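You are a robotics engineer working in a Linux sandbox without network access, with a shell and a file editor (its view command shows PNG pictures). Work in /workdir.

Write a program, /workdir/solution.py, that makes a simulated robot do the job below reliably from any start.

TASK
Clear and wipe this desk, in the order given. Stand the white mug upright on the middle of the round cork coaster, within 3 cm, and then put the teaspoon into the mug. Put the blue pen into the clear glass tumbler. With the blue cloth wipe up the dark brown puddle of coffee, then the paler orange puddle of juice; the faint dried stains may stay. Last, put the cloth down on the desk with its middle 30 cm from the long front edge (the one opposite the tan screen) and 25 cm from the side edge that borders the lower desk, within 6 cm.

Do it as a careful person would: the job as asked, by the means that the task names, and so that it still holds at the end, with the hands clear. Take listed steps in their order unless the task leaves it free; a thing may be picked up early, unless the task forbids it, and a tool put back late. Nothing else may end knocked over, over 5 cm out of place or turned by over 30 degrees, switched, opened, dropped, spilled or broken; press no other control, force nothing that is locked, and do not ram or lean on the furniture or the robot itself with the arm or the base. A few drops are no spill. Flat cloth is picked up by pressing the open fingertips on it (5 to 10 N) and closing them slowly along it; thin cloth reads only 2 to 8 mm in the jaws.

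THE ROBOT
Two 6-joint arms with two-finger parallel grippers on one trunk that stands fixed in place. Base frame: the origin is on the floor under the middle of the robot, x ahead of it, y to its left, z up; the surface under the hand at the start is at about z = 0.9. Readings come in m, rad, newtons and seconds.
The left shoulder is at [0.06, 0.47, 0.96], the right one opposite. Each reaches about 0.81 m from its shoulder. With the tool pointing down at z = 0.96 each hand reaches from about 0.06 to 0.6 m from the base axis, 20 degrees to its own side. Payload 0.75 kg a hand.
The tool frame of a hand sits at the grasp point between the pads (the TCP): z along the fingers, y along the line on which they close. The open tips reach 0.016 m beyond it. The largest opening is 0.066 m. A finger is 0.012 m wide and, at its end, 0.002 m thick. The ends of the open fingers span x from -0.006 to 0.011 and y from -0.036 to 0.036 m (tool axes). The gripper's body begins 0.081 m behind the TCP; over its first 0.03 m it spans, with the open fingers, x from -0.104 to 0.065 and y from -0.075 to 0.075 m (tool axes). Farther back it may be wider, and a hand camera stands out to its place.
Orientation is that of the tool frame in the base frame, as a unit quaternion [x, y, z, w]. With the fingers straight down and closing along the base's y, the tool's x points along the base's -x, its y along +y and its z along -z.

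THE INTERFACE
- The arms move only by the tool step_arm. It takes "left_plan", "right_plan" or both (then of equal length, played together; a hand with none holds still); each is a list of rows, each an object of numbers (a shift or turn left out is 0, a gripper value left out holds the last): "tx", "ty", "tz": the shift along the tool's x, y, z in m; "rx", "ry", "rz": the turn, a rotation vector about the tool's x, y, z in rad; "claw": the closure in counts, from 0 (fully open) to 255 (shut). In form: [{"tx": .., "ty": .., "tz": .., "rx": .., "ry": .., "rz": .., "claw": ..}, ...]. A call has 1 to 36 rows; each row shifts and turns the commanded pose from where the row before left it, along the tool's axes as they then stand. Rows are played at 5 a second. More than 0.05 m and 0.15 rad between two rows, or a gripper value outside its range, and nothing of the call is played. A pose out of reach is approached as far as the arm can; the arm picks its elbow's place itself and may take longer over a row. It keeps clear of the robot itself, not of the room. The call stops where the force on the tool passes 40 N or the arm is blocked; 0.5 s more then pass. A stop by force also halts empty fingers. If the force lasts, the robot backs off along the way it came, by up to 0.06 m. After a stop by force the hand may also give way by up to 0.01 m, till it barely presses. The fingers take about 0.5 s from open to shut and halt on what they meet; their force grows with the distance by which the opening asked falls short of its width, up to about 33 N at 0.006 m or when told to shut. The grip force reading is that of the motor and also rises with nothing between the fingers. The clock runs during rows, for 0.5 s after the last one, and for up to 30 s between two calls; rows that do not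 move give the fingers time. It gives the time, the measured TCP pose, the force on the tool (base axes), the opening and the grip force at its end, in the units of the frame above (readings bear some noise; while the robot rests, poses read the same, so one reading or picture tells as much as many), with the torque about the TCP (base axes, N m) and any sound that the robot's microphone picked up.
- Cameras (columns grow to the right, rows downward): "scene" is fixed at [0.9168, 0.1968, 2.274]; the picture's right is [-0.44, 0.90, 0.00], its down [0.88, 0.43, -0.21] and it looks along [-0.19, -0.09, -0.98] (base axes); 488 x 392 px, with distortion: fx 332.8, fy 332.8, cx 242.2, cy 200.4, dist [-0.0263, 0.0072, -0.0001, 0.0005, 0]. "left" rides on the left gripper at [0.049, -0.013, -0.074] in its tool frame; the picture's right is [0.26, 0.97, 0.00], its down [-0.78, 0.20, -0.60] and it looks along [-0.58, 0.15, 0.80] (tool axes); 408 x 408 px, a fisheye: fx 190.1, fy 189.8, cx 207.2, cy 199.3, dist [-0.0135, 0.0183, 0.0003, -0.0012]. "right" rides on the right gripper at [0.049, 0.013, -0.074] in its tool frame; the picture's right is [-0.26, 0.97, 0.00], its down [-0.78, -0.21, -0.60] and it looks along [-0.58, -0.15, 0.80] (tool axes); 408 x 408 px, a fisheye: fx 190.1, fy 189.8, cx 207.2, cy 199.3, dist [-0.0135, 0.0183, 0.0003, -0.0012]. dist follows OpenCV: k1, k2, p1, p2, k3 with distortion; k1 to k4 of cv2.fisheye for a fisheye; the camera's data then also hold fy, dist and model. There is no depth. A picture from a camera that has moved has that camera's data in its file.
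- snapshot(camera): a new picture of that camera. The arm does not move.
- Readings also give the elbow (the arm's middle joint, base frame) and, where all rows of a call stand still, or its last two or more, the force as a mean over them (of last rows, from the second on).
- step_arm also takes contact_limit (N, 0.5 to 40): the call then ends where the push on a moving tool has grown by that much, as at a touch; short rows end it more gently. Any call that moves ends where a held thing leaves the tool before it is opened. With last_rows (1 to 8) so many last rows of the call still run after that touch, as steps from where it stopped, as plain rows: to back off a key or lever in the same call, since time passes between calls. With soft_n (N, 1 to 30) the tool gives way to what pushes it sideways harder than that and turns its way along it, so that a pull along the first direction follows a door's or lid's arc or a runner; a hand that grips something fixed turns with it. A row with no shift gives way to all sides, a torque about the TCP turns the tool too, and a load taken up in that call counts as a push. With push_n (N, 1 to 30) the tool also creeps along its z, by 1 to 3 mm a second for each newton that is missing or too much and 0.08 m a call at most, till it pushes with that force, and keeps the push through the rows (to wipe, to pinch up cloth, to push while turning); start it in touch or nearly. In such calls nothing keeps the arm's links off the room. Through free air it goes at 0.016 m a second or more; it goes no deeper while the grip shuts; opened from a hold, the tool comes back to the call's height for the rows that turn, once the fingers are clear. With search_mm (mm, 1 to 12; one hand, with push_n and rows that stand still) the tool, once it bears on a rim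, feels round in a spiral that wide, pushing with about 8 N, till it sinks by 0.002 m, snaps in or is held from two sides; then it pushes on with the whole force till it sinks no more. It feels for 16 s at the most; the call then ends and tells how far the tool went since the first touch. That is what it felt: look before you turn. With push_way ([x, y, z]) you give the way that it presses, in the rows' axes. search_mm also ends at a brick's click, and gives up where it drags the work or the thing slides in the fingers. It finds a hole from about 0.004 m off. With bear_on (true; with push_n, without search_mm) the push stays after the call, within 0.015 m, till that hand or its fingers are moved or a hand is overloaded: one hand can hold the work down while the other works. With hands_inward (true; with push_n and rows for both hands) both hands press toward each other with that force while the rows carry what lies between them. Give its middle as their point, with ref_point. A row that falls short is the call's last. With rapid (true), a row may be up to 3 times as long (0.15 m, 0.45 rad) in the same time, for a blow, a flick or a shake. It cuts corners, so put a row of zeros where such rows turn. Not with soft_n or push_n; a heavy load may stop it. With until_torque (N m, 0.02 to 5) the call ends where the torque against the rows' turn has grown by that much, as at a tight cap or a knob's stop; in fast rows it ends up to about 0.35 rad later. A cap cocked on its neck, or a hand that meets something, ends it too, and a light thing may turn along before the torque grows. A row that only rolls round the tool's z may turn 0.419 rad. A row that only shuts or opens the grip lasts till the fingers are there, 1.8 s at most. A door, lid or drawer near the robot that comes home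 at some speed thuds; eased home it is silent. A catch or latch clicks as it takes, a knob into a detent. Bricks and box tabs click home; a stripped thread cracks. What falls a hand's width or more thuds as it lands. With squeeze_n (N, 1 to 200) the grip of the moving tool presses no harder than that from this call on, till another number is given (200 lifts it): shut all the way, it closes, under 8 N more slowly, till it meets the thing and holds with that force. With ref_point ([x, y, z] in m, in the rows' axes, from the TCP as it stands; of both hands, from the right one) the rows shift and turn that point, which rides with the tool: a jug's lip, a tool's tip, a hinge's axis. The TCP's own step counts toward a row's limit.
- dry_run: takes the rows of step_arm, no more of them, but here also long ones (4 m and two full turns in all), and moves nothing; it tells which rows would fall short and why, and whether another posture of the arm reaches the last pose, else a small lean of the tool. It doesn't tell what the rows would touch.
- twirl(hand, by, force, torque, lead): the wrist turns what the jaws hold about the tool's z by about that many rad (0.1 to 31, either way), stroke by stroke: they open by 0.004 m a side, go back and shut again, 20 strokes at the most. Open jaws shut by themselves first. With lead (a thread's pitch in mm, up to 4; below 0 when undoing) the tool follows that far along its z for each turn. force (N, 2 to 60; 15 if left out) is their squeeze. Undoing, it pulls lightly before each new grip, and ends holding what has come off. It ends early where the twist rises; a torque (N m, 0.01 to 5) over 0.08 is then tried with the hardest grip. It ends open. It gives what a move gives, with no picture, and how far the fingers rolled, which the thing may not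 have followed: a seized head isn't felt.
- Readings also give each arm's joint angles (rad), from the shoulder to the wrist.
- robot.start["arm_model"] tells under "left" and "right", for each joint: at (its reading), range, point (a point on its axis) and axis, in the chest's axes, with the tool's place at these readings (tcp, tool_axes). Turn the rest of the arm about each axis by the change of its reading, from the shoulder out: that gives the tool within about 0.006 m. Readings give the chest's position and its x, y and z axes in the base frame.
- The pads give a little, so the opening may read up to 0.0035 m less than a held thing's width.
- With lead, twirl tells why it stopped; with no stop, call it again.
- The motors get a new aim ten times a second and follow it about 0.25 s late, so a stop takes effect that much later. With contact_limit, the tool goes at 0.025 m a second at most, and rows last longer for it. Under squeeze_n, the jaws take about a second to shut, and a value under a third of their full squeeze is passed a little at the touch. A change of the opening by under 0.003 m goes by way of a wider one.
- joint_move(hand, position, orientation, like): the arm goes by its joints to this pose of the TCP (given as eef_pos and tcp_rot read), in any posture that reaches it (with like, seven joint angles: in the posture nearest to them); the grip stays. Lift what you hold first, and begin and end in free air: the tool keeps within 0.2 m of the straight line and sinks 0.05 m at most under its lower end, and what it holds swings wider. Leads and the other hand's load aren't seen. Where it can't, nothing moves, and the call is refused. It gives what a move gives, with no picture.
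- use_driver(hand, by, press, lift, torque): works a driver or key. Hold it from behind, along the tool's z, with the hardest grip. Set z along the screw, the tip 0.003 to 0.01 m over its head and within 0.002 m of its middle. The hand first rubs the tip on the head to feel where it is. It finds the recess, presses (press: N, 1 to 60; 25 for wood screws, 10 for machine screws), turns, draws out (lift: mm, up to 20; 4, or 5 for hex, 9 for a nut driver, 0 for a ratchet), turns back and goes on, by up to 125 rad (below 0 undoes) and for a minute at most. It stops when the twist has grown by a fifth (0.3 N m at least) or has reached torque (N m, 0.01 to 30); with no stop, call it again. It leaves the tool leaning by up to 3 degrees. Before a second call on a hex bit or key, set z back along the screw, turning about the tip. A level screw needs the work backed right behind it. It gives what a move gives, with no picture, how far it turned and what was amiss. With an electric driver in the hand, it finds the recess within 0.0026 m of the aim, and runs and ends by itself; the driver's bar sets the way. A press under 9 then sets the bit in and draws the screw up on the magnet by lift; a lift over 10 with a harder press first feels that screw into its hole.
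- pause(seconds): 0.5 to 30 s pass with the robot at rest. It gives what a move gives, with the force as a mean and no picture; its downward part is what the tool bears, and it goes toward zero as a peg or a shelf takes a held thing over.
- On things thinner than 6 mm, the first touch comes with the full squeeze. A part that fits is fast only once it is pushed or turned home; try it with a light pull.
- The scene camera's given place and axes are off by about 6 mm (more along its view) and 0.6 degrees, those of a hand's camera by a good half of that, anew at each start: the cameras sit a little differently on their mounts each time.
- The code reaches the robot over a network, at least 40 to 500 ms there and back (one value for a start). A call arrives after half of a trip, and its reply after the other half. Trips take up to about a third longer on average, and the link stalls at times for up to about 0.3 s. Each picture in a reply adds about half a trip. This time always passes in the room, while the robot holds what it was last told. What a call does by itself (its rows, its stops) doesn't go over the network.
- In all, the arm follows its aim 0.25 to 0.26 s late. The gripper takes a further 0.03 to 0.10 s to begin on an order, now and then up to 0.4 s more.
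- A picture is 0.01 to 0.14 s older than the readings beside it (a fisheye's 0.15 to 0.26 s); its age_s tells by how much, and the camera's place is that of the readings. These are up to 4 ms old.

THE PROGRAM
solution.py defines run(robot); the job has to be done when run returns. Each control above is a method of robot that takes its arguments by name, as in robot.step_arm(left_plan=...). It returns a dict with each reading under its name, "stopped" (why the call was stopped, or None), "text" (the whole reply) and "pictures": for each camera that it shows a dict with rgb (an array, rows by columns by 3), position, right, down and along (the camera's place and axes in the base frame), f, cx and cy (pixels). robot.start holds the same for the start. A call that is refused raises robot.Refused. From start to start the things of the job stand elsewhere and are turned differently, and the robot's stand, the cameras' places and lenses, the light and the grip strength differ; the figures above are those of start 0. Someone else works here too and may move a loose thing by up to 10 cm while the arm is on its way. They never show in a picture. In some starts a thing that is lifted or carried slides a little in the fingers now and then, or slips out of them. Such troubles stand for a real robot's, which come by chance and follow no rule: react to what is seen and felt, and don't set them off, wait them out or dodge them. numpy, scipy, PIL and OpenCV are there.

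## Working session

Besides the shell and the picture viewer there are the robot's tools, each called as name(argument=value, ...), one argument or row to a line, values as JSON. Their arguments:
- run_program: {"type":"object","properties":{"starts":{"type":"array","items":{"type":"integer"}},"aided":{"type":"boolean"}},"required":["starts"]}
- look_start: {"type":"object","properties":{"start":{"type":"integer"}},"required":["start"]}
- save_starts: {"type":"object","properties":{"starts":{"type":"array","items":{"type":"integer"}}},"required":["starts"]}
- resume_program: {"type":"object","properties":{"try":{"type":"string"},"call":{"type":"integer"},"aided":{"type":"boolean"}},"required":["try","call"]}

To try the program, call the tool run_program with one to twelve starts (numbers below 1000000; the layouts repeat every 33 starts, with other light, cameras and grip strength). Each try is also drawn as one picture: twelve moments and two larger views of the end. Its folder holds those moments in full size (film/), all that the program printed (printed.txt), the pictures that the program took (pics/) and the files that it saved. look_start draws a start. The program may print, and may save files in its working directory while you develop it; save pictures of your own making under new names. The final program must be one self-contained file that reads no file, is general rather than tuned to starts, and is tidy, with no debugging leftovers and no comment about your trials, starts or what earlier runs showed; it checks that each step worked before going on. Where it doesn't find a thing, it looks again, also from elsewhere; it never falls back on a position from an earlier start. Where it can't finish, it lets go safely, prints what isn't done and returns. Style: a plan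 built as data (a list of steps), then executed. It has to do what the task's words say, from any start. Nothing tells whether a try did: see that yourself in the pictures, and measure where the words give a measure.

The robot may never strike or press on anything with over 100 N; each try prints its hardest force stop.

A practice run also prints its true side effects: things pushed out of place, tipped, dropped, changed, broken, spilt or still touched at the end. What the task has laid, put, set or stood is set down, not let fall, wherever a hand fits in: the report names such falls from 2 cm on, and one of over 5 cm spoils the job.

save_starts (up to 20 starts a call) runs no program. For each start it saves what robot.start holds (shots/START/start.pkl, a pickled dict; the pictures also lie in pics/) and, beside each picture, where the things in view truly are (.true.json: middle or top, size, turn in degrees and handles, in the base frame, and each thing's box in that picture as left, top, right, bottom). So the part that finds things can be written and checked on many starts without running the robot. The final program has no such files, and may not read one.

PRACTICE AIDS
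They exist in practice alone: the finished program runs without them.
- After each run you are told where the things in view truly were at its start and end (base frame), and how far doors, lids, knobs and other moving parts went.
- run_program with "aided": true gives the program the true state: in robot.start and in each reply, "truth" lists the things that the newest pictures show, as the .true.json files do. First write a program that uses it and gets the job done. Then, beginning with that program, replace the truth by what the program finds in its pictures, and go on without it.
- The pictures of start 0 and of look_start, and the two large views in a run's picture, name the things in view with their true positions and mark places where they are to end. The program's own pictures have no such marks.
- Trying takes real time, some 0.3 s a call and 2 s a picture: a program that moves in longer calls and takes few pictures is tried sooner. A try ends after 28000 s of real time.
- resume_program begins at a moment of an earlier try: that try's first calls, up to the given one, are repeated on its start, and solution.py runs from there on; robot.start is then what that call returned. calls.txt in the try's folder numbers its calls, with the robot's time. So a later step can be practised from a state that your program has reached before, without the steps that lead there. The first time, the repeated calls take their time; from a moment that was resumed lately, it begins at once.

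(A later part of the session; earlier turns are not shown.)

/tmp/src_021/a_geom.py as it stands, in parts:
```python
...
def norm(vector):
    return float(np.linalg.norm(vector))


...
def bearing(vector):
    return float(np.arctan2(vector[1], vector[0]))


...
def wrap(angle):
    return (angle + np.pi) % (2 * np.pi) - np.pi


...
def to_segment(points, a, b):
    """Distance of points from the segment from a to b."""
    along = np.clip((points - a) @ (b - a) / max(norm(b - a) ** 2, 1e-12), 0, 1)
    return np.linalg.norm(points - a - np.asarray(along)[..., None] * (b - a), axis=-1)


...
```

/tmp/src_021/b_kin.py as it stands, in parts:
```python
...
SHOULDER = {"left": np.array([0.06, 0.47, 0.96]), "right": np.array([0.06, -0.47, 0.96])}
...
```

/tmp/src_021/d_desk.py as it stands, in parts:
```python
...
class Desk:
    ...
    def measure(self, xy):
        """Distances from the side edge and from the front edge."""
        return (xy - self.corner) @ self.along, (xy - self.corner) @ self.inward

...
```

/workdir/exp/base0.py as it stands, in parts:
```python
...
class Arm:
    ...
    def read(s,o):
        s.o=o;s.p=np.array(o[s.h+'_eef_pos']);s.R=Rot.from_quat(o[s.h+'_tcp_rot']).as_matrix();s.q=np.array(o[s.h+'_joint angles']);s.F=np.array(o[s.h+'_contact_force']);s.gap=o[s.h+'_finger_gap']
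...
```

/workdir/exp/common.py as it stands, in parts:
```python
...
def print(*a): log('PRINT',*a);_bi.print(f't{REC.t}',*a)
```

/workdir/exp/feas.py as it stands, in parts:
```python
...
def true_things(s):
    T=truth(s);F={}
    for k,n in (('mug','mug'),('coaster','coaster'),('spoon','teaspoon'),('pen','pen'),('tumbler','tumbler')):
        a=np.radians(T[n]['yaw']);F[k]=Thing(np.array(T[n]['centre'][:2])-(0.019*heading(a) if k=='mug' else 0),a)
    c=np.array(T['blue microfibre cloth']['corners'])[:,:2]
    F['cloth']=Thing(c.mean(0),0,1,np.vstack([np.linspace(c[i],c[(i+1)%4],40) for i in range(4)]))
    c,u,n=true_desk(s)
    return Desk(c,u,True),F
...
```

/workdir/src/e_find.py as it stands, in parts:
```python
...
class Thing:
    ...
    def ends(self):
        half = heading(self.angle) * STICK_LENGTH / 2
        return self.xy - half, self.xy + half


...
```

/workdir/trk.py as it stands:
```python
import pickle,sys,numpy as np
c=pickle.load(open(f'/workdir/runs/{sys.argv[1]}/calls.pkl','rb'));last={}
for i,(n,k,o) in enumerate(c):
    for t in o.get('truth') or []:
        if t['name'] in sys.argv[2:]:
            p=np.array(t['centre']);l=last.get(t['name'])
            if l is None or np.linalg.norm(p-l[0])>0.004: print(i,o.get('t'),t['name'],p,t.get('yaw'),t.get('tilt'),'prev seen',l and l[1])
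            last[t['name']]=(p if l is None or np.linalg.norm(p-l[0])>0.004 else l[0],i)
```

```bash
cd /workdir && cat src/a_geom.py src/b_kin.py src/h_room.py src/i_grips2.py src/d_desk.py; cat exp/common.py exp/e7.py
```

```text
"""Clear and wipe the desk: mug onto the coaster, spoon into the mug, pen into the tumbler,
wipe up the coffee and then the juice, and lay the cloth down at its place."""
from collections import Counter
from contextlib import suppress
from dataclasses import dataclass, field, replace
from functools import cache, partial
from itertools import product

import cv2
import numpy as np
from scipy.spatial.transform import Rotation

# ---------------------------------------------------------------------------------------------
# Sizes (m) and weights (N)
# ---------------------------------------------------------------------------------------------
DESK_Z = 0.9
MUG_RADIUS, MUG_HEIGHT, MUG_WALL = 0.039, 0.095, 0.004
GLASS_RADIUS, GLASS_HEIGHT = 0.039, 0.092
COASTER_RADIUS, COASTER_HEIGHT = 0.05, 0.006
STICK_LENGTH = 0.141
CLOTH_FROM_FRONT, CLOTH_FROM_SIDE = 0.30, 0.25
WEIGHTS = {"mug": 3.3, "tumbler": 2.0}
PUDDLES = ("coffee", "juice")

TIP = 0.016
FULL_GAP = 0.066
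UP = np.array([0.0, 0.0, 1.0])


# ---------------------------------------------------------------------------------------------
# Geometry
# ---------------------------------------------------------------------------------------------
def rotation(vector):
    return Rotation.from_rotvec(vector).as_matrix()


def turn_of(matrix):
    return Rotation.from_matrix(matrix).as_rotvec()


def about_x(angle):
    c, s = np.cos(angle), np.sin(angle)
    return np.array([[1, 0, 0], [0, c, -s], [0, s, c]])


def about_y(angle):
    c, s = np.cos(angle), np.sin(angle)
    return np.array([[c, 0, s], [0, 1, 0], [-s, 0, c]])


def about_z(angle):
    c, s = np.cos(angle), np.sin(angle)
    return np.array([[c, -s, 0], [s, c, 0], [0, 0, 1]])


def norm(vector):
    return float(np.linalg.norm(vector))


def unit(vector):
    return np.asarray(vector, float) / max(norm(vector), 1e-9)


def heading(angle):
    return np.array([np.cos(angle), np.sin(angle)])


def bearing(vector):
    return float(np.arctan2(vector[1], vector[0]))


def leftward(vector):
    return np.array([-vector[1], vector[0]])


def wrap(angle):
    return (angle + np.pi) % (2 * np.pi) - np.pi


def at_height(xy, z):
    """Points of the plane (last axis: x, y) as points in space."""
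    xy = np.asarray(xy, float)[..., :2]
    return np.concatenate([xy, np.full(xy.shape[:-1] + (1,), float(z))], -1)


def circle(count):
    return heading(np.arange(count) * 2 * np.pi / count).T


def to_segment(points, a, b):
    """Distance of points from the segment from a to b."""
    along = np.clip((points - a) @ (b - a) / max(norm(b - a) ** 2, 1e-12), 0, 1)
    return np.linalg.norm(points - a - np.asarray(along)[..., None] * (b - a), axis=-1)


@dataclass
class Pose:
    p: np.ndarray
    R: np.ndarray

    def __matmul__(self, other):
        return Pose(self.p + self.R @ other.p, self.R @ other.R)

    def inverse(self):
        return Pose(-self.R.T @ self.p, self.R.T)

    def apply(self, points):
        return np.asarray(points, float) @ self.R.T + self.p

    def moved(self, shift, turn=(0, 0, 0)):
        """Shifted, and turned about its own origin, both along the base's axes."""
        return Pose(self.p + shift, rotation(turn) @ self.R)


# ---------------------------------------------------------------------------------------------
# The arms' kinematics (six joints, spherical wrist)
# ---------------------------------------------------------------------------------------------
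UPPER_ARM, UPPER_ARM_KINK, FOREARM, HAND = 0.30585, 0.19595, 0.3, 0.2
SHOULDER = {"left": np.array([0.06, 0.47, 0.96]), "right": np.array([0.06, -0.47, 0.96])}
MIRROR = {"left": -1, "right": 1}
JOINT_MIN = np.array([-3.0, -1.75, 0.31, -3.0, 0.08, -3.0])
JOINT_MAX = np.array([3.0, 1.2, 2.9, 3.0, 2.17, 3.0])


def chain(side, q):
    """Elbow, wrist and tool pose at these joint angles."""
    base = about_z(MIRROR[side] * q[0])
    elbow = SHOULDER[side] + (base @ about_y(q[1] + UPPER_ARM_KINK))[:, 2] * UPPER_ARM
    fore = base @ about_y(q[1] + q[2])
    wrist = elbow + fore[:, 2] * FOREARM
    R = fore @ about_z(MIRROR[side] * q[3]) @ about_y(q[4]) @ about_z(MIRROR[side] * q[5])
    return elbow, wrist, Pose(wrist + R[:, 2] * HAND, R)


def forward(side, q):
    return chain(side, q)[2]


def joints_for(side, pose):
    """Joint angles for a tool pose, elbow up and wrist bent downward; None when too far."""
    wrist = pose.p - pose.R[:, 2] * HAND - SHOULDER[side]
    cosine = (wrist @ wrist - UPPER_ARM ** 2 - FOREARM ** 2) / (2 * UPPER_ARM * FOREARM)
    if abs(cosine) >= 1:
        return None
    bend, swing = np.arccos(cosine), bearing(wrist)
    lean = np.arctan2(np.hypot(wrist[0], wrist[1]), wrist[2])
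    lean -= np.arctan2(FOREARM * np.sin(bend), UPPER_ARM + FOREARM * cosine)
    M = (about_z(swing) @ about_y(lean + bend)).T @ pose.R
    sign = MIRROR[side]
    return np.array([sign * swing, lean - UPPER_ARM_KINK, bend + UPPER_ARM_KINK,
                     sign * np.arctan2(M[1, 2], M[0, 2]), np.arccos(np.clip(M[2, 2], -1, 1)),
                     sign * np.arctan2(M[2, 1], -M[2, 0])])


def tool_axes(azimuth, tilt=0.0, roll=0.0):
    """Fingers down, then leant toward the azimuth; without roll the camera is underneath."""
    return about_z(azimuth) @ about_y(np.pi - tilt) @ about_z(roll)


# ---------------------------------------------------------------------------------------------
# Keeping clear of the room
# ---------------------------------------------------------------------------------------------
BODY_POINTS = np.array([[x, y, z] for x, half_width, depths in (
    (-0.104, 0.025, (-0.09, -0.125)), (-0.065, 0.025, (-0.095, -0.13)), (-0.03, 0.072, (-0.078, -0.11)),
    (0.03, 0.072, (-0.078, -0.11)), (0.062, 0.022, (-0.068, -0.088)))
    for y in np.linspace(-half_width, half_width, 5) for z in depths])
LOOSE_HEIGHT = 0.15


def finger_points(gap):
    tip, root = np.split(FINGER_TIP, 2)
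    shape = np.vstack([tip + share * (root - tip) for share in (0, 0.3, 0.65, 1)]) + (0, gap / 2, 0)
    return np.vstack([shape, shape * (1, -1, 1)])


class Room:
    """The desk's top, its two screens, and upright posts that stand for the things on it.
    `misses` are the tool's poses at which a grip has failed."""

    def __init__(self, desk, things, without=(), misses=()):
        self.desk, self.misses, posts = desk, misses, [(9.0, 9.0, 0.0, 0.0)]
        for name, thing in things.items():
            if name in without:
                continue
            if name in ("mug", "tumbler"):
                posts.append((*thing.xy, MUG_RADIUS, MUG_HEIGHT))
                if thing.filled:
                    posts.append((*thing.xy, 0.06, LOOSE_HEIGHT))
            if name == "mug":
                posts.append((*(thing.xy + 0.06 * heading(thing.angle)), 0.018, 0.085))
            elif name in ("pen", "spoon"):
                posts += [(*xy, 0.008, 0.012) for xy in np.linspace(*thing.ends(), 8)]
            elif name == "cloth":
                posts += [(*(xy + 0.02 * unit(thing.xy - xy)), 0.02, 0.03) for xy in thing.outline[::12]]
        self.posts = np.array(posts)

    def gaps(self, points):
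        """How far points are from the screens and posts."""
        z = points[:, 2] - DESK_Z
        beside = np.linalg.norm(points[:, None, :2] - self.posts[:, :2], axis=-1) - self.posts[:, 2]
        above = z[:, None] - self.posts[:, 3]
        posts = np.where(np.minimum(beside, above) > 0, np.hypot(beside, above), np.maximum(beside, above))
        side, front = self.desk.measure(points[:, :2])
        divider = np.linalg.norm(np.maximum([np.abs(side + 0.03) - 0.035, 0.42 - front, z - 0.18], 0), axis=0)
        return np.min([posts.min(1), divider, 0.75 - front, np.maximum(0.97 - side, z - 0.3)], 0)

    def clearance(self, side, q, gap, load=None, touching=False):
        """The least distance of an arm from the room. `load` holds points in tool axes;
        with `touching`, the fingers and the load may come down to the desk's top."""
        elbow, wrist, tool = chain(side, q)
        links = np.vstack([np.linspace(elbow, wrist, 7), tool.apply([(0, 0, -0.16)])])
        low = finger_points(gap) if load is None else np.vstack([finger_points(gap), load])
        points = np.vstack([links, tool.apply(BODY_POINTS), tool.apply(low)])
        heights = points[:, 2] - DESK_Z
        if touching:
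            heights[-len(low):] = 1.0
        distances = np.minimum(self.gaps(points), heights)
        return float(min(distances[:len(links)].min() - 0.04, distances[len(links):].min()))

    def route(self, side, start, end, gap, load=None, margin=0.035):
        """Joint waypoints from one posture to another, arched as high as it takes."""
        shares = np.linspace(0, 1, 25)
        ends = [self.clearance(side, q, gap, load) for q in (start, end)]
        wanted = np.minimum(margin, np.minimum(ends[0] + 0.1 * shares, ends[1] + 0.1 * shares[::-1]) - 0.003)
        best, best_slack = None, -np.inf
        for arch in (0.0, 0.08, 0.16, 0.3, 0.45, 0.6):
            path = start + shares[:, None] * (end - start)
            path[:, 1] -= arch * np.sin(np.pi * shares).clip(0) ** 0.6
            slack = min(self.clearance(side, q, gap, load) - least for q, least in zip(path, wanted))
            if slack >= 0:
                return path
            if slack > best_slack:
                best, best_slack = path, slack
        if best_slack < -0.5 * margin:
            raise Setback(f"no free way for the {side} arm")
        return best


# ---------------------------------------------------------------------------------------------
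# Planning the work with the cloth
# ---------------------------------------------------------------------------------------------
CLOTH_THICKNESS = 0.012
CLOTH_LIFT = 0.07
CLOTH_RELEASE_GAP = 0.055
CLOTH_LOAD = np.array([[x, y, z] for x in (-0.09, 0, 0.09) for y in (-0.04, 0.04) for z in (-0.03, 0.02)])
SCRUB = np.array([[-0.065, 0], [0.025, 0], [0.025, 0.014], [-0.04, 0.014], [-0.04, -0.014], [0.025, -0.014],
                  [0.025, 0], [-0.05, 0]])


def lying(xy, angle):
    return Pose(at_height(xy, DESK_Z + CLOTH_THICKNESS), about_z(angle))


def crowding(things, xy, angle):
    """How near a cloth lying there comes to the other things and to the puddles still there."""
    spine = xy - 0.07 * heading(angle), xy + 0.07 * heading(angle)
    radii = {"mug": MUG_RADIUS, "tumbler": GLASS_RADIUS, "coaster": COASTER_RADIUS, "coffee": 0.04, "juice": 0.04}
    gaps = [to_segment(things[name].xy, *spine) - radius for name, radius in radii.items() if name in things]
    if "mug" in things:
        gaps.append(to_segment(things["mug"].xy + 0.06 * heading(things["mug"].angle), *spine) - 0.015)
    return 5 * float((ramp(np.array(gaps + [1.0]), 0.075, 0.0) ** 2).sum())


def leaning_away(things, cloth, lean):
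    """The cloth's pose, tipped so that the hand on it leans away from the mug."""
    toward = unit(things["mug"].xy - cloth.p[:2]) if "mug" in things else np.zeros(2)
    return cloth.moved(0.0, at_height(-lean * leftward(toward), 0))


def cloth_grips(room, side, cloth):
    """Pinches across the cloth's middle."""
    for flip, skew, tilt in product((0, np.pi), np.radians([0, -15, 15]), np.radians([0, -12, 12, -24, 24])):
        R = tool_axes(0, tilt)
        on_cloth = Pose(-TIP * R[:, 2], R)
        origin = lying(cloth.xy, cloth.angle + flip + skew)
        grasp, cost = origin @ on_cloth, 4 * abs(tilt) + 3 * abs(skew)
        yield Grip(side, grasp, origin, on_cloth.inverse(), FULL_GAP,
                   cost + strain(room, side, (grasp.moved(CLOTH_LIFT * UP), grasp), FULL_GAP))


def easiest(room, grip, options, gap):
    """Of options (cost, the tool's poses), the one that costs least with its strain and roll."""
    best, roll = (np.inf, ()), joints_for(grip.side, grip.grasp)[5]
    for cost, poses in sorted(options, key=lambda option: option[0]):
        if cost >= best[0]:
            break
        cost += strain(room, grip.side, poses[:3], gap)
        if np.isfinite(cost):
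            cost += 0.2 * abs(joints_for(grip.side, poses[0])[5] - roll)
            best = min(best, (cost, poses), key=lambda option: option[0])
    return best


def scrub_over(room, grip, things, name):
    """The cost and the tool's poses for sweeping the cloth broadside over a puddle, from beside it."""
    others, options = {key: thing for key, thing in things.items() if key != name}, []
    for way, flip, lean in product(np.radians(np.arange(0, 360, 20)), (1, -1), np.radians([0, 15])):
        spots = things[name].xy + SCRUB @ np.array([heading(way), leftward(heading(way))])
        angle = way + flip * np.pi / 2
        down = leaning_away(things, lying(spots[0], angle), lean) @ grip.held.inverse()
        if room.desk.inset(spots).min() > 0.02:
            options.append((max(crowding(others, xy, angle) for xy in spots) + 2 * lean,
                            (down.moved(CLOTH_LIFT * UP), *(down.moved(at_height(xy - spots[0], 0)) for xy in spots))))
    return easiest(room, grip, options, 0.02)


def lay_at(room, grip, things, goal):
    """The cost and the tool's poses for laying the cloth down at the goal, clear of the rest."""
    options = []
    for shift, angle in product(np.vstack([[0, 0], 0.014 * circle(8), 0.028 * circle(8)]),
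                                np.radians(np.arange(0, 360, 20))):
        cost = crowding(things, goal + shift, angle) + 600 * norm(shift) ** 2
        for lean in np.radians([0, 15, 28]):
            down = leaning_away(things, lying(goal + shift, angle), lean) @ grip.held.inverse()
            options.append((cost + 1.5 * lean, (down.moved(-CLOTH_LIFT * down.R[:, 2]), down)))
    return easiest(room, grip, options, CLOTH_RELEASE_GAP)


def plan_cloth(room, things, goal):
    def deliver(grip):
        costs = [scrub_over(room, grip, things, name)[0] for name in ("coffee", "juice") if name in things]
        cost, poses = lay_at(room, grip, things, goal)
        return 0.2 * (cost + sum(costs)), poses

    return cheapest([grip for side in SHOULDER for grip in cloth_grips(room, side, things["cloth"])], deliver)


# ---------------------------------------------------------------------------------------------
# Finding the desk
# ---------------------------------------------------------------------------------------------
@dataclass
class Desk:
    corner: np.ndarray
    along: np.ndarray
    corner_seen: bool = False

    @property
    def inward(self):
        return -leftward(self.along)

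    @property
    def cloth_place(self):
        return self.place(CLOTH_FROM_SIDE, CLOTH_FROM_FRONT)

    def place(self, from_side, from_front):
        return self.corner + np.multiply.outer(from_side, self.along) + \
            np.multiply.outer(from_front, self.inward)

    def measure(self, xy):
        """Distances from the side edge and from the front edge."""
        return (xy - self.corner) @ self.along, (xy - self.corner) @ self.inward

    def inset(self, xy):
        """Distance from the border of the part of the desk that is worked on."""
        side, front = self.measure(xy)
        return np.minimum(np.minimum(side, 1.02 - side), np.minimum(front, 0.58 - front))


def is_bare(tone):
    return (tone[..., 0] > -0.3) & (np.hypot(tone[..., 1], tone[..., 2]) < 0.07)


def edge_offsets(view, points, normal, reach):
    """How far along the normal the desk's top begins at these points, and how clearly."""
    steps = np.arange(-reach, reach + 1e-6, 0.001)
    tone, seen = view.at(at_height(points[:, None] + steps[:, None] * normal, DESK_Z))
    rise = np.gradient(cv2.GaussianBlur(np.exp(tone[..., 0]), (9, 1), 2), axis=1)
    return steps[rise.argmax(1)], rise.max(1) * seen.all(1)


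def find_desk(view):
    """The front edge is the long border beside the cloth; the side edge closes it on the right."""
    grid = Grid((-0.5, -1.4), (1.5, 1.6), 0.008)
    tone, seen = view.top(grid)
    bare = is_bare(tone) & seen
    blue = blur(seen & (tone[..., 1] < -0.7), 4) * (blur(bare, 12) > 0.15)
    anchor, strength = grid.peak(blue)
    if strength < 0.2:
        return None
    on, off = grid.xy[bare] - anchor, grid.xy[seen & ~bare] - anchor
    angles, scores, depths = np.radians(np.arange(0, 360, 2.0)), [], []
    for angle in angles:
        inside, outside = (np.histogram(-p @ heading(angle), 50, (0, 0.5),
                                        weights=np.exp(-(p ** 2).sum(1) / 0.4))[0] for p in (on, off))
        step = (inside - outside)[:-3] - (inside - outside)[3:]
        scores.append(step.max())
        depths.append(0.01 * (step.argmax() + 2))
    best = int(np.argmax(np.array(scores) + np.roll(scores, -len(angles) // 4)))
    if scores[best] < 50:
        return None
    desk = Desk(anchor - heading(angles[best]) * depths[best], leftward(heading(angles[best])))
    spots = np.arange(-0.3, 1.0, 0.01)
    for reach in (0.03, 0.012):
        offset, weight = edge_offsets(view, desk.place(spots, 0.0), desk.inward, reach)
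        weight, line = np.minimum(weight, 0.03) * (weight > 0.015), np.zeros(2)
        for slack in (0.03, 0.008, 0.004, 0.002):
            fit = weight / (1 + ((offset - np.polyval(line, spots)) / slack) ** 2)
            line = np.polyfit(spots, offset, 1, w=fit + 1e-9)
        desk = Desk(desk.place(0.0, line[1]), unit(desk.along + line[0] * desk.inward))
    spots, depths = np.arange(-0.55, 0.2, 0.004), np.arange(0.01, 0.13, 0.004)
    tone, seen = view.at(at_height(desk.place(spots[:, None], depths[None, :]), DESK_Z))
    on, off = (is_bare(tone) & seen).mean(1), (~is_bare(tone) & seen).mean(1)
    ends = np.cumsum(off - on)
    end = int(np.argmax(ends))
    if min(off[max(end - 3, 0):end + 1].max(), on[end:end + 5].max()) < 0.45:
        return Desk(desk.place(-0.14, 0.0), desk.along)
    desk = Desk(desk.place(spots[end], 0.0), desk.along, True)
    offset, weight = edge_offsets(view, desk.place(0.0, depths), desk.along, 0.012)
    if (weight > 0.015).sum() > 5:
        desk.corner = desk.place(np.median(offset[weight > 0.015]), 0.0)
    return desk


import time as _time, sys as _sys, copy as _copy
_w0=_time.time()
NAMES={'mug':'mug','coaster':'coaster','spoon':'teaspoon','pen':'pen','tumbler':'tumbler','cloth':'blue microfibre cloth'}
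VIEWS=[];CELL=[None]
def _true(k):
    t=REC.truth.get(NAMES.get(k))
    return None if not t else np.array(t['centre'][:2])-(0.019*heading(np.radians(t.get('yaw',0))) if k=='mug' else 0)
def cmp(cell):
    o=''
    for k in (*NAMES,'coffee','juice'):
        if k not in cell.things: o+=f' {k} --'
        elif _true(k) is None: o+=f' {k} @{np.round(cell.desk.measure(cell.things[k].xy),3)}'
        else: o+=f' {k} {np.round((cell.things[k].xy-_true(k))*1e3).astype(int)}({cell.things[k].score:.2f})'
    log('MAP',o)
def tr(*names):
    for k in names:
        t=REC.truth.get(NAMES.get(k))
        if t: log('     TRUE',k,{a:b for a,b in t.items() if a not in('name','box','handles','size','corners','own_corners')})
def _head(): return f'  #{len(REC.calls)-1} t{REC.t} w{int(_time.time()-_w0)}'
def _stack():
    f=_sys._getframe(2);o=[]
    while f and f.f_code.co_name not in('execute','run'):
        if not f.f_code.co_name.startswith(('_','<')): o.append(f.f_code.co_name)
        f=f.f_back
    return '/'.join(o[::-1])
def _wrap(owner,name,after):
    f0=getattr(owner,name) if not isinstance(owner,dict) else owner[name]
    def _w(*a,**k):
        r=f0(*a,**k);after(r,*a,**k);return r
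    if isinstance(owner,dict): owner[name]=_w
    else: setattr(owner,name,_w)
def _fol(r,s,*a,**k):
    log(_head(),_stack(),s.side,'p',s.pose.p.round(3),'err',np.round((s.pose.p-forward(s.side,s.aim).p)*1e3).astype(int),'F',s.force,'gap',s.gap)
    c=CELL[0]
    if c and c.load and NAMES[c.load] in REC.fresh:
        t=REC.truth[NAMES[c.load]];e=s.pose@c.grip.held
        log('       held',c.load,'off',np.round((np.array(t['centre'])-e.apply((0.019,0,0.047) if c.load=='mug' else (0,0,0.046*(c.load=='tumbler'))))*1e3).astype(int),{a:b for a,b in t.items() if a not in('name','box','handles','size','corners','own_corners')})
_wrap(Arm,'follow',_fol)
_wrap(Arm,'grip',lambda r,s,*a,**k:log(_head(),_stack(),s.side,'grip',a,'p',s.pose.p.round(3),'gap',s.gap))
_wrap(Cell,'__init__',lambda r,s,*a:CELL.__setitem__(0,s))
_wrap(Cell,'note',lambda r,s,*a:cmp(s))
_wrap(Cell,'calibrate',lambda r,s,a:log('X',s.calibration.x.round(6).tolist(),s.desk))
_wrap(Calibration,'solve',lambda r,s:log('miss',r,len(s.sightings)))
def _ft(r,view,desk,names=(),known=None,near=None,*a):
    near=near and near.xy
    if near is not None: log('   GLANCE','hand' if view.fisheye else 'scene',names,{k:(np.round((t.xy-near)*1e3).astype(int),round(t.score,2),round(t.angle,2)) for k,t in r.items()},'true',None if _true(names[0]) is None else np.round((_true(names[0])-near)*1e3).astype(int))
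_wrap(globals(),'find_things',_ft)
_v0=View.__init__
def _vi(s,p): _v0(s,p);s.picture=p
View.__init__=_vi
def _fin(r,c,view):
    p={k:v for k,v in view.picture.items() if k!='rgb'};p['png']=cv2.imencode('.png',view.rgb[...,::-1])[1]
    VIEWS.append(dict(tag=_stack()+('/hand_view' if view.fisheye else '/scene_view'),call=len(REC.calls)-1,t=REC.t,picture=p,pose=(view.pose.p,view.pose.R),seen=np.packbits(view.seen),desk=c.desk and dict(vars(c.desk)),
        things={k:dict(vars(t)) for k,t in c.things.items()},puddles={k:dict(vars(t)) for k,t in c.puddles.items()},name=_glanced[0],load=c.load,in_cups=dict(c.in_cups),truth=_copy.deepcopy(REC.truth),
        arms={k:(a.q,a.gap) for k,a in c.arms.items()},grip=c.grip and (c.grip.side,c.grip.held.p,c.grip.held.R,c.grip.grasp.p,c.grip.grasp.R)))
_wrap(Cell,'scene_view',lambda r,c,*a:_fin(r,c,r));_wrap(Cell,'hand_view',lambda r,c,*a:_fin(r,c,r))
_wrap(globals(),'held_spoon',lambda r,b,v,t,e:log('   SWING',round(np.degrees(norm(turn_of(r.R@e.R.T))))))
_glanced=[None];_g0=Cell.glance
def _gl(s,name):
    _glanced[0]=name;return _g0(s,name)
Cell.glance=_gl
def _rf(c,name,plan,planned=None):
    if planned: log('PLANNED',name,planned.purpose,planned.side,f'cost {planned.cost:.2f} tilt {np.degrees(np.arccos(-planned.grasp.R[2,2])):.0f}',joints_for(planned.side,planned.grasp).round(2),'->',planned.delivery and joints_for(planned.side,planned.delivery[-1]).round(2))
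    def _p():
        t0=_time.process_time();g=plan()
        if g: log('PLAN',name,g.purpose,g.side,f'cost {g.cost:.2f} tilt {np.degrees(np.arccos(-g.grasp.R[2,2])):.0f}',joints_for(g.side,g.grasp).round(2),'->',g.delivery and joints_for(g.side,g.delivery[-1]).round(2),f'cpu {_time.process_time()-t0:.1f}')
        return g
    return _rf0(c,name,_p,planned)
_rf0=reach_for;reach_for=_rf
_wrap(globals(),'change_at',lambda r,*a:log('   CHANGE',round(r*1e6)))
_wrap(globals(),'is_dry',lambda r,*a:log('   DRY',r))
import builtins as _bi
def print(*a): log('PRINT',*a);_bi.print(f't{REC.t}',*a)
ATTEMPTS=8
```

```bash
cd /workdir && sed -n '/^def held_spoon/,/^def /p' src/e_find.py; cat exp/chain.py; cat mk.py; cat exp/feas.py | head -40
```

```text
def held_spoon(before, view, tool, expected):
    """The pose of an upright spoon in the hand, by the mark that its bowl adds to an earlier picture
    of the fixed camera. It is taken to have swung about the pinch only where that shows plainly."""
    pinch, change = tool.apply((0.004, 0, TIP - 0.006)), view.tone - before.tone
    usable = (before.seen & view.seen).astype(np.float32)
    change = np.linalg.norm((blur(change, 0.7) - blur_within(change, usable, 5)) * (1, 1.5, 0), axis=-1)
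    marks = (ramp(change, 0.04, 0.16) * usable).astype(np.float32)

    def posed(swing, slant):
        R = rotation(swing * tool.R[:, 1] + slant * tool.R[:, 2])
        return Pose(pinch + R @ (expected.p - pinch), R @ expected.R)

    def match(swing, slant):
        bowl = view.project(posed(swing, slant).apply([(0.04, 0, 0), (0.056, 0, 0)]))
        inner, outer = (bowl[:, None] + pixels * circle(12) for pixels in (1.3, 6.5))
        return sample(marks, inner).mean() - sample(marks, outer).sum() / (sample(usable, outer).sum() + 1) - \
            0.1 * swing ** 2 - 3 * slant ** 2

    fits = [(match(*state), *state) for state in product(np.arange(-0.72, 0.73, 0.04), np.arange(-0.12, 0.13, 0.04))]
    score, swing, _ = max(fits)
    unswung = max(fit[0] for fit in fits if abs(fit[1]) < 0.13)
    return posed(swing, 0.0) if abs(swing) > 0.22 and score > max(unswung, 0.1) + 0.25 else expected


SOUGHT = ("cloth", "mug", "coaster", "puddles", "pen", "tumbler", "spoon")


def find_things(view, desk, names=SOUGHT, known=None, near=None):
__name__="x";exec(open("/workdir/exp/feas.py").read())
import re as _re
_s=open("/workdir/src/i_grips.py").read();_s=_s[_s.index("def plan_nudge"):_s.index("def free_spots")]
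exec(_re.sub(r"(\n +)(strokes.append\(.*)",r"\1\2\1strokes[-1].lying=lying",_s))
def case(i):
    rng=np.random.default_rng(i);s=i%33;D,F=true_things(s)
    F['mug']=Thing(F['coaster'].xy+0.007,F['mug'].angle,base=0.906)
    name,cup=(('spoon','mug'),('pen','tumbler'))[int(rng.random()<0.45)]
    if name=='pen': F.pop('spoon');F['mug'].filled=True
    moved=rng.random()<0.3
    while True:
        if moved: T=Thing(F[name].xy+rng.uniform(0.04,0.1)*heading(rng.uniform(0,7)),F[name].angle+rng.normal()*0.2)
        else: T=Thing(F[name].xy+rng.random()*(F[cup].xy-F[name].xy)+rng.normal(size=2)*0.04,rng.uniform(0,7))
        if D.inset(np.array(T.ends())).min()>0.0 and Room(D,F,(name,)).gaps(at_height(np.linspace(*T.ends(),15),0.905)).min()>(0.02 if moved else 0.004) - 0.02*(name=='pen')*0: break
    F[name]=T;return D,F,name,cup,moved
def chain_of(D,F,name,cup):
    F=dict(F);vac=None;o=[];worst=0
    for _ in range(9):
        def plan(*without):
            room,then=Room(D,F,(name,*without)),F|{'tumbler':vac or F['tumbler']}
            return plan_stick(room,Room(D,then,(name,)) if vac or without else room,then[name],then[cup],name=='pen',free_spots(D,F,name,vac))
        hop=lambda g:g is None or g.cost>HOPELESS
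        g=plan()
        if not vac and hop(g) and not hop(plan('tumbler')) and (pl:=places_aside(D,F,name)):
            g=plan_shift(Room(D,F,('tumbler',)),F['tumbler'],pl)
            if g is None: return False,o+['noshift']
            vac=F['tumbler'];F['tumbler']=Thing((g.delivery[1]@g.held).p[:2]);o.append('aside');continue
        if vac and (g is None or g.purpose=='insert'): F['tumbler'],vac=vac,None;o.append('back');continue
        if g is None: return False,o+['none']
        o.append(f'{g.purpose[0]}{g.cost:.1f}')
        if g.purpose=='insert': return True,o
        if g.purpose=='relay': L=g.delivery[-1]@g.held;F[name]=Thing(L.p[:2],bearing(L.R[:,0])+np.pi*(g.origin.R[:2,0]@heading(F[name].angle)<0))
        else: F[name]=g.lying
    return False,o
_pn=plan_nudge
def plan_nudge_unused(room,stick,prospect,*a):
    L={}
    def pr(l): L[len(L)]=l;return prospect(l)
    g=_pn(room,stick,pr,*a)
    if g is not None:
        sh=(g.delivery[-1].p-g.grasp.p)[:2]
        g.lying=g.lying if hasattr(g,'lying') else min(L.values(),key=lambda l:abs(prospect(l)-min(map(prospect,[l])))+LY(l,g))
    return g
def LY(l,g):
    tip=g.delivery[-1].apply((0.004,0,TIP))[:2];return to_segment(tip,*l.ends())
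if len(sys.argv)>1:
  for i in (range(int(sys.argv[1]),int(sys.argv[2])) if len(sys.argv)==3 else map(int,sys.argv[2].split(','))):
    D,F,name,cup,moved=case(i);t=time.time();ok,o=chain_of(D,F,name,cup)
    near=min(norm(e-s[:2]) for e in F[name].ends() for s in SHOULDER.values())
    print(i,i%33,name,'moved' if moved else 'slip','OK' if ok else 'FAIL',' '.join(o),f'| near {near:.2f} cupgap {min(to_segment(F[c].xy,*F[name].ends()) for c in CUPS)-0.039:.3f} {time.time()-t:.0f}s',flush=True)
"""python mk.py [exp/file.py] : concatenates src (+ dev recorder + experiment) into solution.py"""
import sys,glob
src=''.join(open(f).read() for f in sorted(glob.glob('/workdir/src/*.py')))
if len(sys.argv)>1:
    src+=''.join('\n'+open(f).read() for f in sys.argv[1:])+'\n'+open('/workdir/exp/recorder.py').read()
open('/workdir/solution.py','w').write(src.rstrip()+'\n')
compile(src,'s','exec')
exec(open('/workdir/dev.py').read())
def true_things(s):
    T=truth(s);F={}
    for k,n in (('mug','mug'),('coaster','coaster'),('spoon','teaspoon'),('pen','pen'),('tumbler','tumbler')):
        a=np.radians(T[n]['yaw']);F[k]=Thing(np.array(T[n]['centre'][:2])-(0.019*heading(a) if k=='mug' else 0),a)
    c=np.array(T['blue microfibre cloth']['corners'])[:,:2]
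    F['cloth']=Thing(c.mean(0),0,1,np.vstack([np.linspace(c[i],c[(i+1)%4],40) for i in range(4)]))
    c,u,n=true_desk(s)
    return Desk(c,u,True),F
def desc(g):
    if g is None: return 'NONE'
    z=g.grasp.R[:,2];q=joints_for(g.side,g.grasp);q2=joints_for(g.side,g.delivery[-1])
    return f"{g.side[0]} c{g.cost:.1f} t{np.degrees(np.arccos(-z[2])):.0f}"

def d2(g):
    z=g.grasp.R[:,2];return f"{g.side[0]} c{g.cost:.1f} t{np.degrees(np.arccos(-z[2])):.0f}"
if __name__=='__main__':
  for s in map(int,sys.argv[1:]) if sys.argv[1:] else range(33):
    D,F=true_things(s);t=time.time();o=f'{s:2d}'
    F['mug']=Thing(F['coaster'].xy,F['mug'].angle-0.2)
    for k,cup in (('spoon','mug'),('pen','tumbler')):
        room=Room(D,F,(k,));o+=f' | {k}'
        for _ in range(5):
            t=time.time()
            g,direct=plan_stick(room,F[k],F[cup],k=='pen',free_spots(D,F,k))
            if direct=='insert': o+=f' {desc(g)}';break
            if direct=='nudge':
                o+=f' NUDGE {d2(g)} {g.info} {time.time()-t:.0f}s ->';F[k]=g.lying;continue
            L=g.delivery[-1]@g.held;sk=np.degrees(wrap(bearing((g.grasp@g.held).R[:,0])-F[k].angle));F[k]=Thing(L.p[:2],bearing(L.R[:,0]))
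            o+=f' RELAY {d2(g)} skew {sk:.0f} {time.time()-t:.0f}s ->'
        F[cup].filled=True;F.pop(k)
    print(o,flush=True)
```

```bash
cd /workdir && ls runs | tail -14 && grep -E "PLAN|PRINT" runs/022_start139/log.txt | cut -c1-190 && python trk.py runs/022_start139 pen tumbler 2>&1 | cut -c1-170 | head -50; grep -E "PLAN|PRINT" runs/022_start157/log.txt | cut -c1-190 | head -12
```

```text
021_start91
021_start93
022_start132
022_start133
022_start134
022_start137
022_start139
022_start142
022_start145
022_start148
022_start152
022_start153
022_start157
022_start159
PLAN mug insert right cost 0.12 tilt 15 [ 0.79  0.13  1.7  -0.    1.06  0.  ] -> [ 0.45  0.45  1.19  0.06  1.24 -0.23] cpu 0.7
PLANNED spoon insert right cost 1.56 tilt 38 [ 0.99  0.8   0.95 -0.67  1.25  1.43] -> [0.11 0.33 1.47 0.94 1.08 1.66]
PLANNED pen nudge left cost 8.17 tilt 39 [ 0.42  0.7   1.12  0.41  0.73 -1.21] -> [ 0.48  0.92  0.71  0.3   0.89 -1.05]
PLAN tumbler insert left cost 4.10 tilt 56 [0.65 0.81 0.86 0.22 0.51 2.87] -> [ 1.11  0.73  0.94 -0.57  0.8  -2.33] cpu 0.1
PRINT While trying to put the pen into the tumbler: the left arm cannot reach that far
PLANNED pen relay left cost 2.81 tilt 38 [ 0.82  0.95  0.66 -0.56  1.15  1.04] -> [ 0.73  0.68  1.16  0.31  0.69 -0.5 ]
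PRINT While trying to put the pen into the tumbler: the pen is not in the hand
PLANNED pen nudge left cost 7.74 tilt 45 [ 0.64  1.09  0.43 -0.02  0.83 -0.56] -> [ 0.73  0.72  1.14 -0.19  0.5  -0.34]
PLANNED pen relay left cost 1.85 tilt 38 [ 0.57  0.91  0.73  0.56  1.11 -1.04] -> [ 0.74  0.76  1.01  0.28  0.75 -0.45]
PRINT While trying to put the pen into the tumbler: no way to take the tumbler was found
PRINT While trying to put the pen into the tumbler: no way to take the tumbler was found
PRINT While trying to put the pen into the tumbler: no way to take the tumbler was found
PRINT Not done: put the pen into the tumbler; wipe up the coffee; wipe up the juice; lay the cloth down at its place
Traceback (most recent call last):
  File "/workdir/trk.py", line 2, in <module>
    c=pickle.load(open(f'/workdir/runs/{sys.argv[1]}/calls.pkl','rb'));last={}
                  ~~~~^^^^^^^^^^^^^^^^^^^^^^^^^^^^^^^^^^^^^^^^^^^^^^^
FileNotFoundError: [Errno 2] No such file or directory: '/workdir/runs/runs/022_start139/calls.pkl'
PLAN mug insert right cost 1.42 tilt 49 [ 0.97  0.36  1.55  0.15  0.38 -0.19] -> [ 0.56  0.68  0.94  0.23  0.84 -0.35] cpu 2.1
PLANNED spoon relay left cost 1.06 tilt 25 [ 0.73  0.63  1.18  0.14  0.92 -0.32] -> [ 0.71  0.85  0.77  0.39  1.31 -1.1 ]
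PLANNED spoon insert right cost 0.61 tilt 25 [ 0.75  0.74  0.97  0.3   1.1  -0.77] -> [ 0.76  0.61  1.14 -1.13  0.76 -1.77]
PLAN tumbler insert left cost 3.02 tilt 56 [ 0.35  0.48  1.41  0.87  0.48 -1.07] -> [ 0.27  0.75  0.87  0.32  0.73 -0.43] cpu 0.4
PLANNED pen nudge left cost 8.14 tilt 50 [ 0.58  1.14  0.38  0.1   0.75 -0.83] -> [ 0.57  0.71  1.2   0.2   0.36 -0.95]
PRINT While trying to put the pen into the tumbler: the left arm cannot reach that far
PLANNED pen nudge left cost 8.10 tilt 50 [ 0.58  1.13  0.39  0.1   0.74 -0.83] -> [ 0.57  0.71  1.2   0.21  0.36 -0.95]
PRINT While trying to put the pen into the tumbler: the left arm cannot reach that far
PLANNED pen nudge left cost 8.14 tilt 50 [ 0.58  1.14  0.38  0.1   0.75 -0.83] -> [ 0.57  0.71  1.2   0.2   0.36 -0.95]
PRINT While trying to put the pen into the tumbler: the left arm cannot reach that far
PLANNED pen nudge left cost 8.14 tilt 50 [ 0.58  1.14  0.38  0.1   0.75 -0.83] -> [ 0.57  0.71  1.2   0.2   0.36 -0.95]
PRINT While trying to put the pen into the tumbler: the left arm cannot reach that far
```

```bash
cd /workdir && python trk.py 022_start139 pen tumbler 2>&1 | cut -c1-150 | awk 'NR<16 || NR%3==0' | head -36; cat > /tmp/lay.py <<'E'
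__name__="x";exec(open("/workdir/exp/feas.py").read())
for s in range(33):
    D,F=true_things(s);P=F['pen'];L=SHOULDER['left'][:2]
    near=min(norm(e-sh[:2]) for e in P.ends() for sh in SHOULDER.values());mid=min(norm(P.xy-sh[:2]) for sh in SHOULDER.values())
    print(s,f"pen mid {mid:.3f} near {near:.3f} ang {np.degrees(wrap(2*(P.angle-bearing(P.xy-L)))/2):.0f} gap {to_segment(F['tumbler'].xy,*P.ends())-0.039:.3f} tumbler {min(norm(F['tumbler'].xy-sh[:2]) for sh in SHOULDER.values()):.3f}",np.round(D.measure(P.xy),2),np.round(D.measure(F['tumbler'].xy),2)) if mid>0.66 else 0
E
python /tmp/lay.py
```

```text
0 0.0 pen [0.616 0.113 0.905] -136.0 0 prev seen None
0 0.0 tumbler [0.646 0.045 0.946] -63.0 0 prev seen None
110 227.5 pen [0.637 0.085 0.905] -151.0 179 prev seen 109
120 259.4 tumbler [0.641 0.043 0.946] -55.0 1 prev seen 119
121 261.0 tumbler [0.649 0.035 0.953] -69.0 7 prev seen 120
122 269.4 tumbler [ 0.626 -0.039  1.014] 83.0 60 prev seen 121
123 277.3 tumbler [0.669 0.025 0.956] -77.0 44 prev seen 122
124 278.8 tumbler [0.673 0.022 0.956] -78.0 44 prev seen 123
127 284.6 tumbler [0.685 0.018 0.957] -83.0 37 prev seen 126
128 286.9 tumbler [ 0.716 -0.013  0.946] -75.0 0 prev seen 127
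144 319.1 pen [0.646 0.016 0.905] -95.0 18 prev seen 143
160 354.9 pen [0.564 0.011 0.905] -95.0 2 prev seen 159
177 389.7 pen [0.561 0.027 0.965] -82.0 38 prev seen 176
178 392.3 pen [ 0.538 -0.024  0.938] -59.0 38 prev seen 177
179 394.2 pen [ 0.54  -0.029  0.916] -59.0 38 prev seen 178
1 pen mid 0.715 near 0.693 ang -69 gap 0.092 tumbler 0.571 [0.6  0.17] [0.59 0.03]
2 pen mid 0.666 near 0.596 ang -10 gap 0.083 tumbler 0.700 [0.55 0.11] [0.67 0.1 ]
7 pen mid 0.661 near 0.649 ang 77 gap 0.030 tumbler 0.724 [0.67 0.07] [0.64 0.13]
8 pen mid 0.711 near 0.652 ang -9 gap 0.125 tumbler 0.628 [0.52 0.19] [0.68 0.06]
15 pen mid 0.712 near 0.669 ang -50 gap 0.040 tumbler 0.663 [0.55 0.18] [0.67 0.1 ]
19 pen mid 0.664 near 0.594 ang 6 gap 0.042 tumbler 0.725 [0.56 0.13] [0.65 0.17]
23 pen mid 0.691 near 0.620 ang -5 gap 0.059 tumbler 0.628 [0.61 0.15] [0.69 0.06]
25 pen mid 0.734 near 0.732 ang 86 gap 0.080 tumbler 0.628 [0.56 0.18] [0.61 0.05]
28 pen mid 0.700 near 0.648 ang -4 gap 0.161 tumbler 0.691 [0.51 0.19] [0.71 0.12]
31 pen mid 0.682 near 0.658 ang 68 gap 0.036 tumbler 0.598 [0.63 0.13] [0.6  0.05]
```

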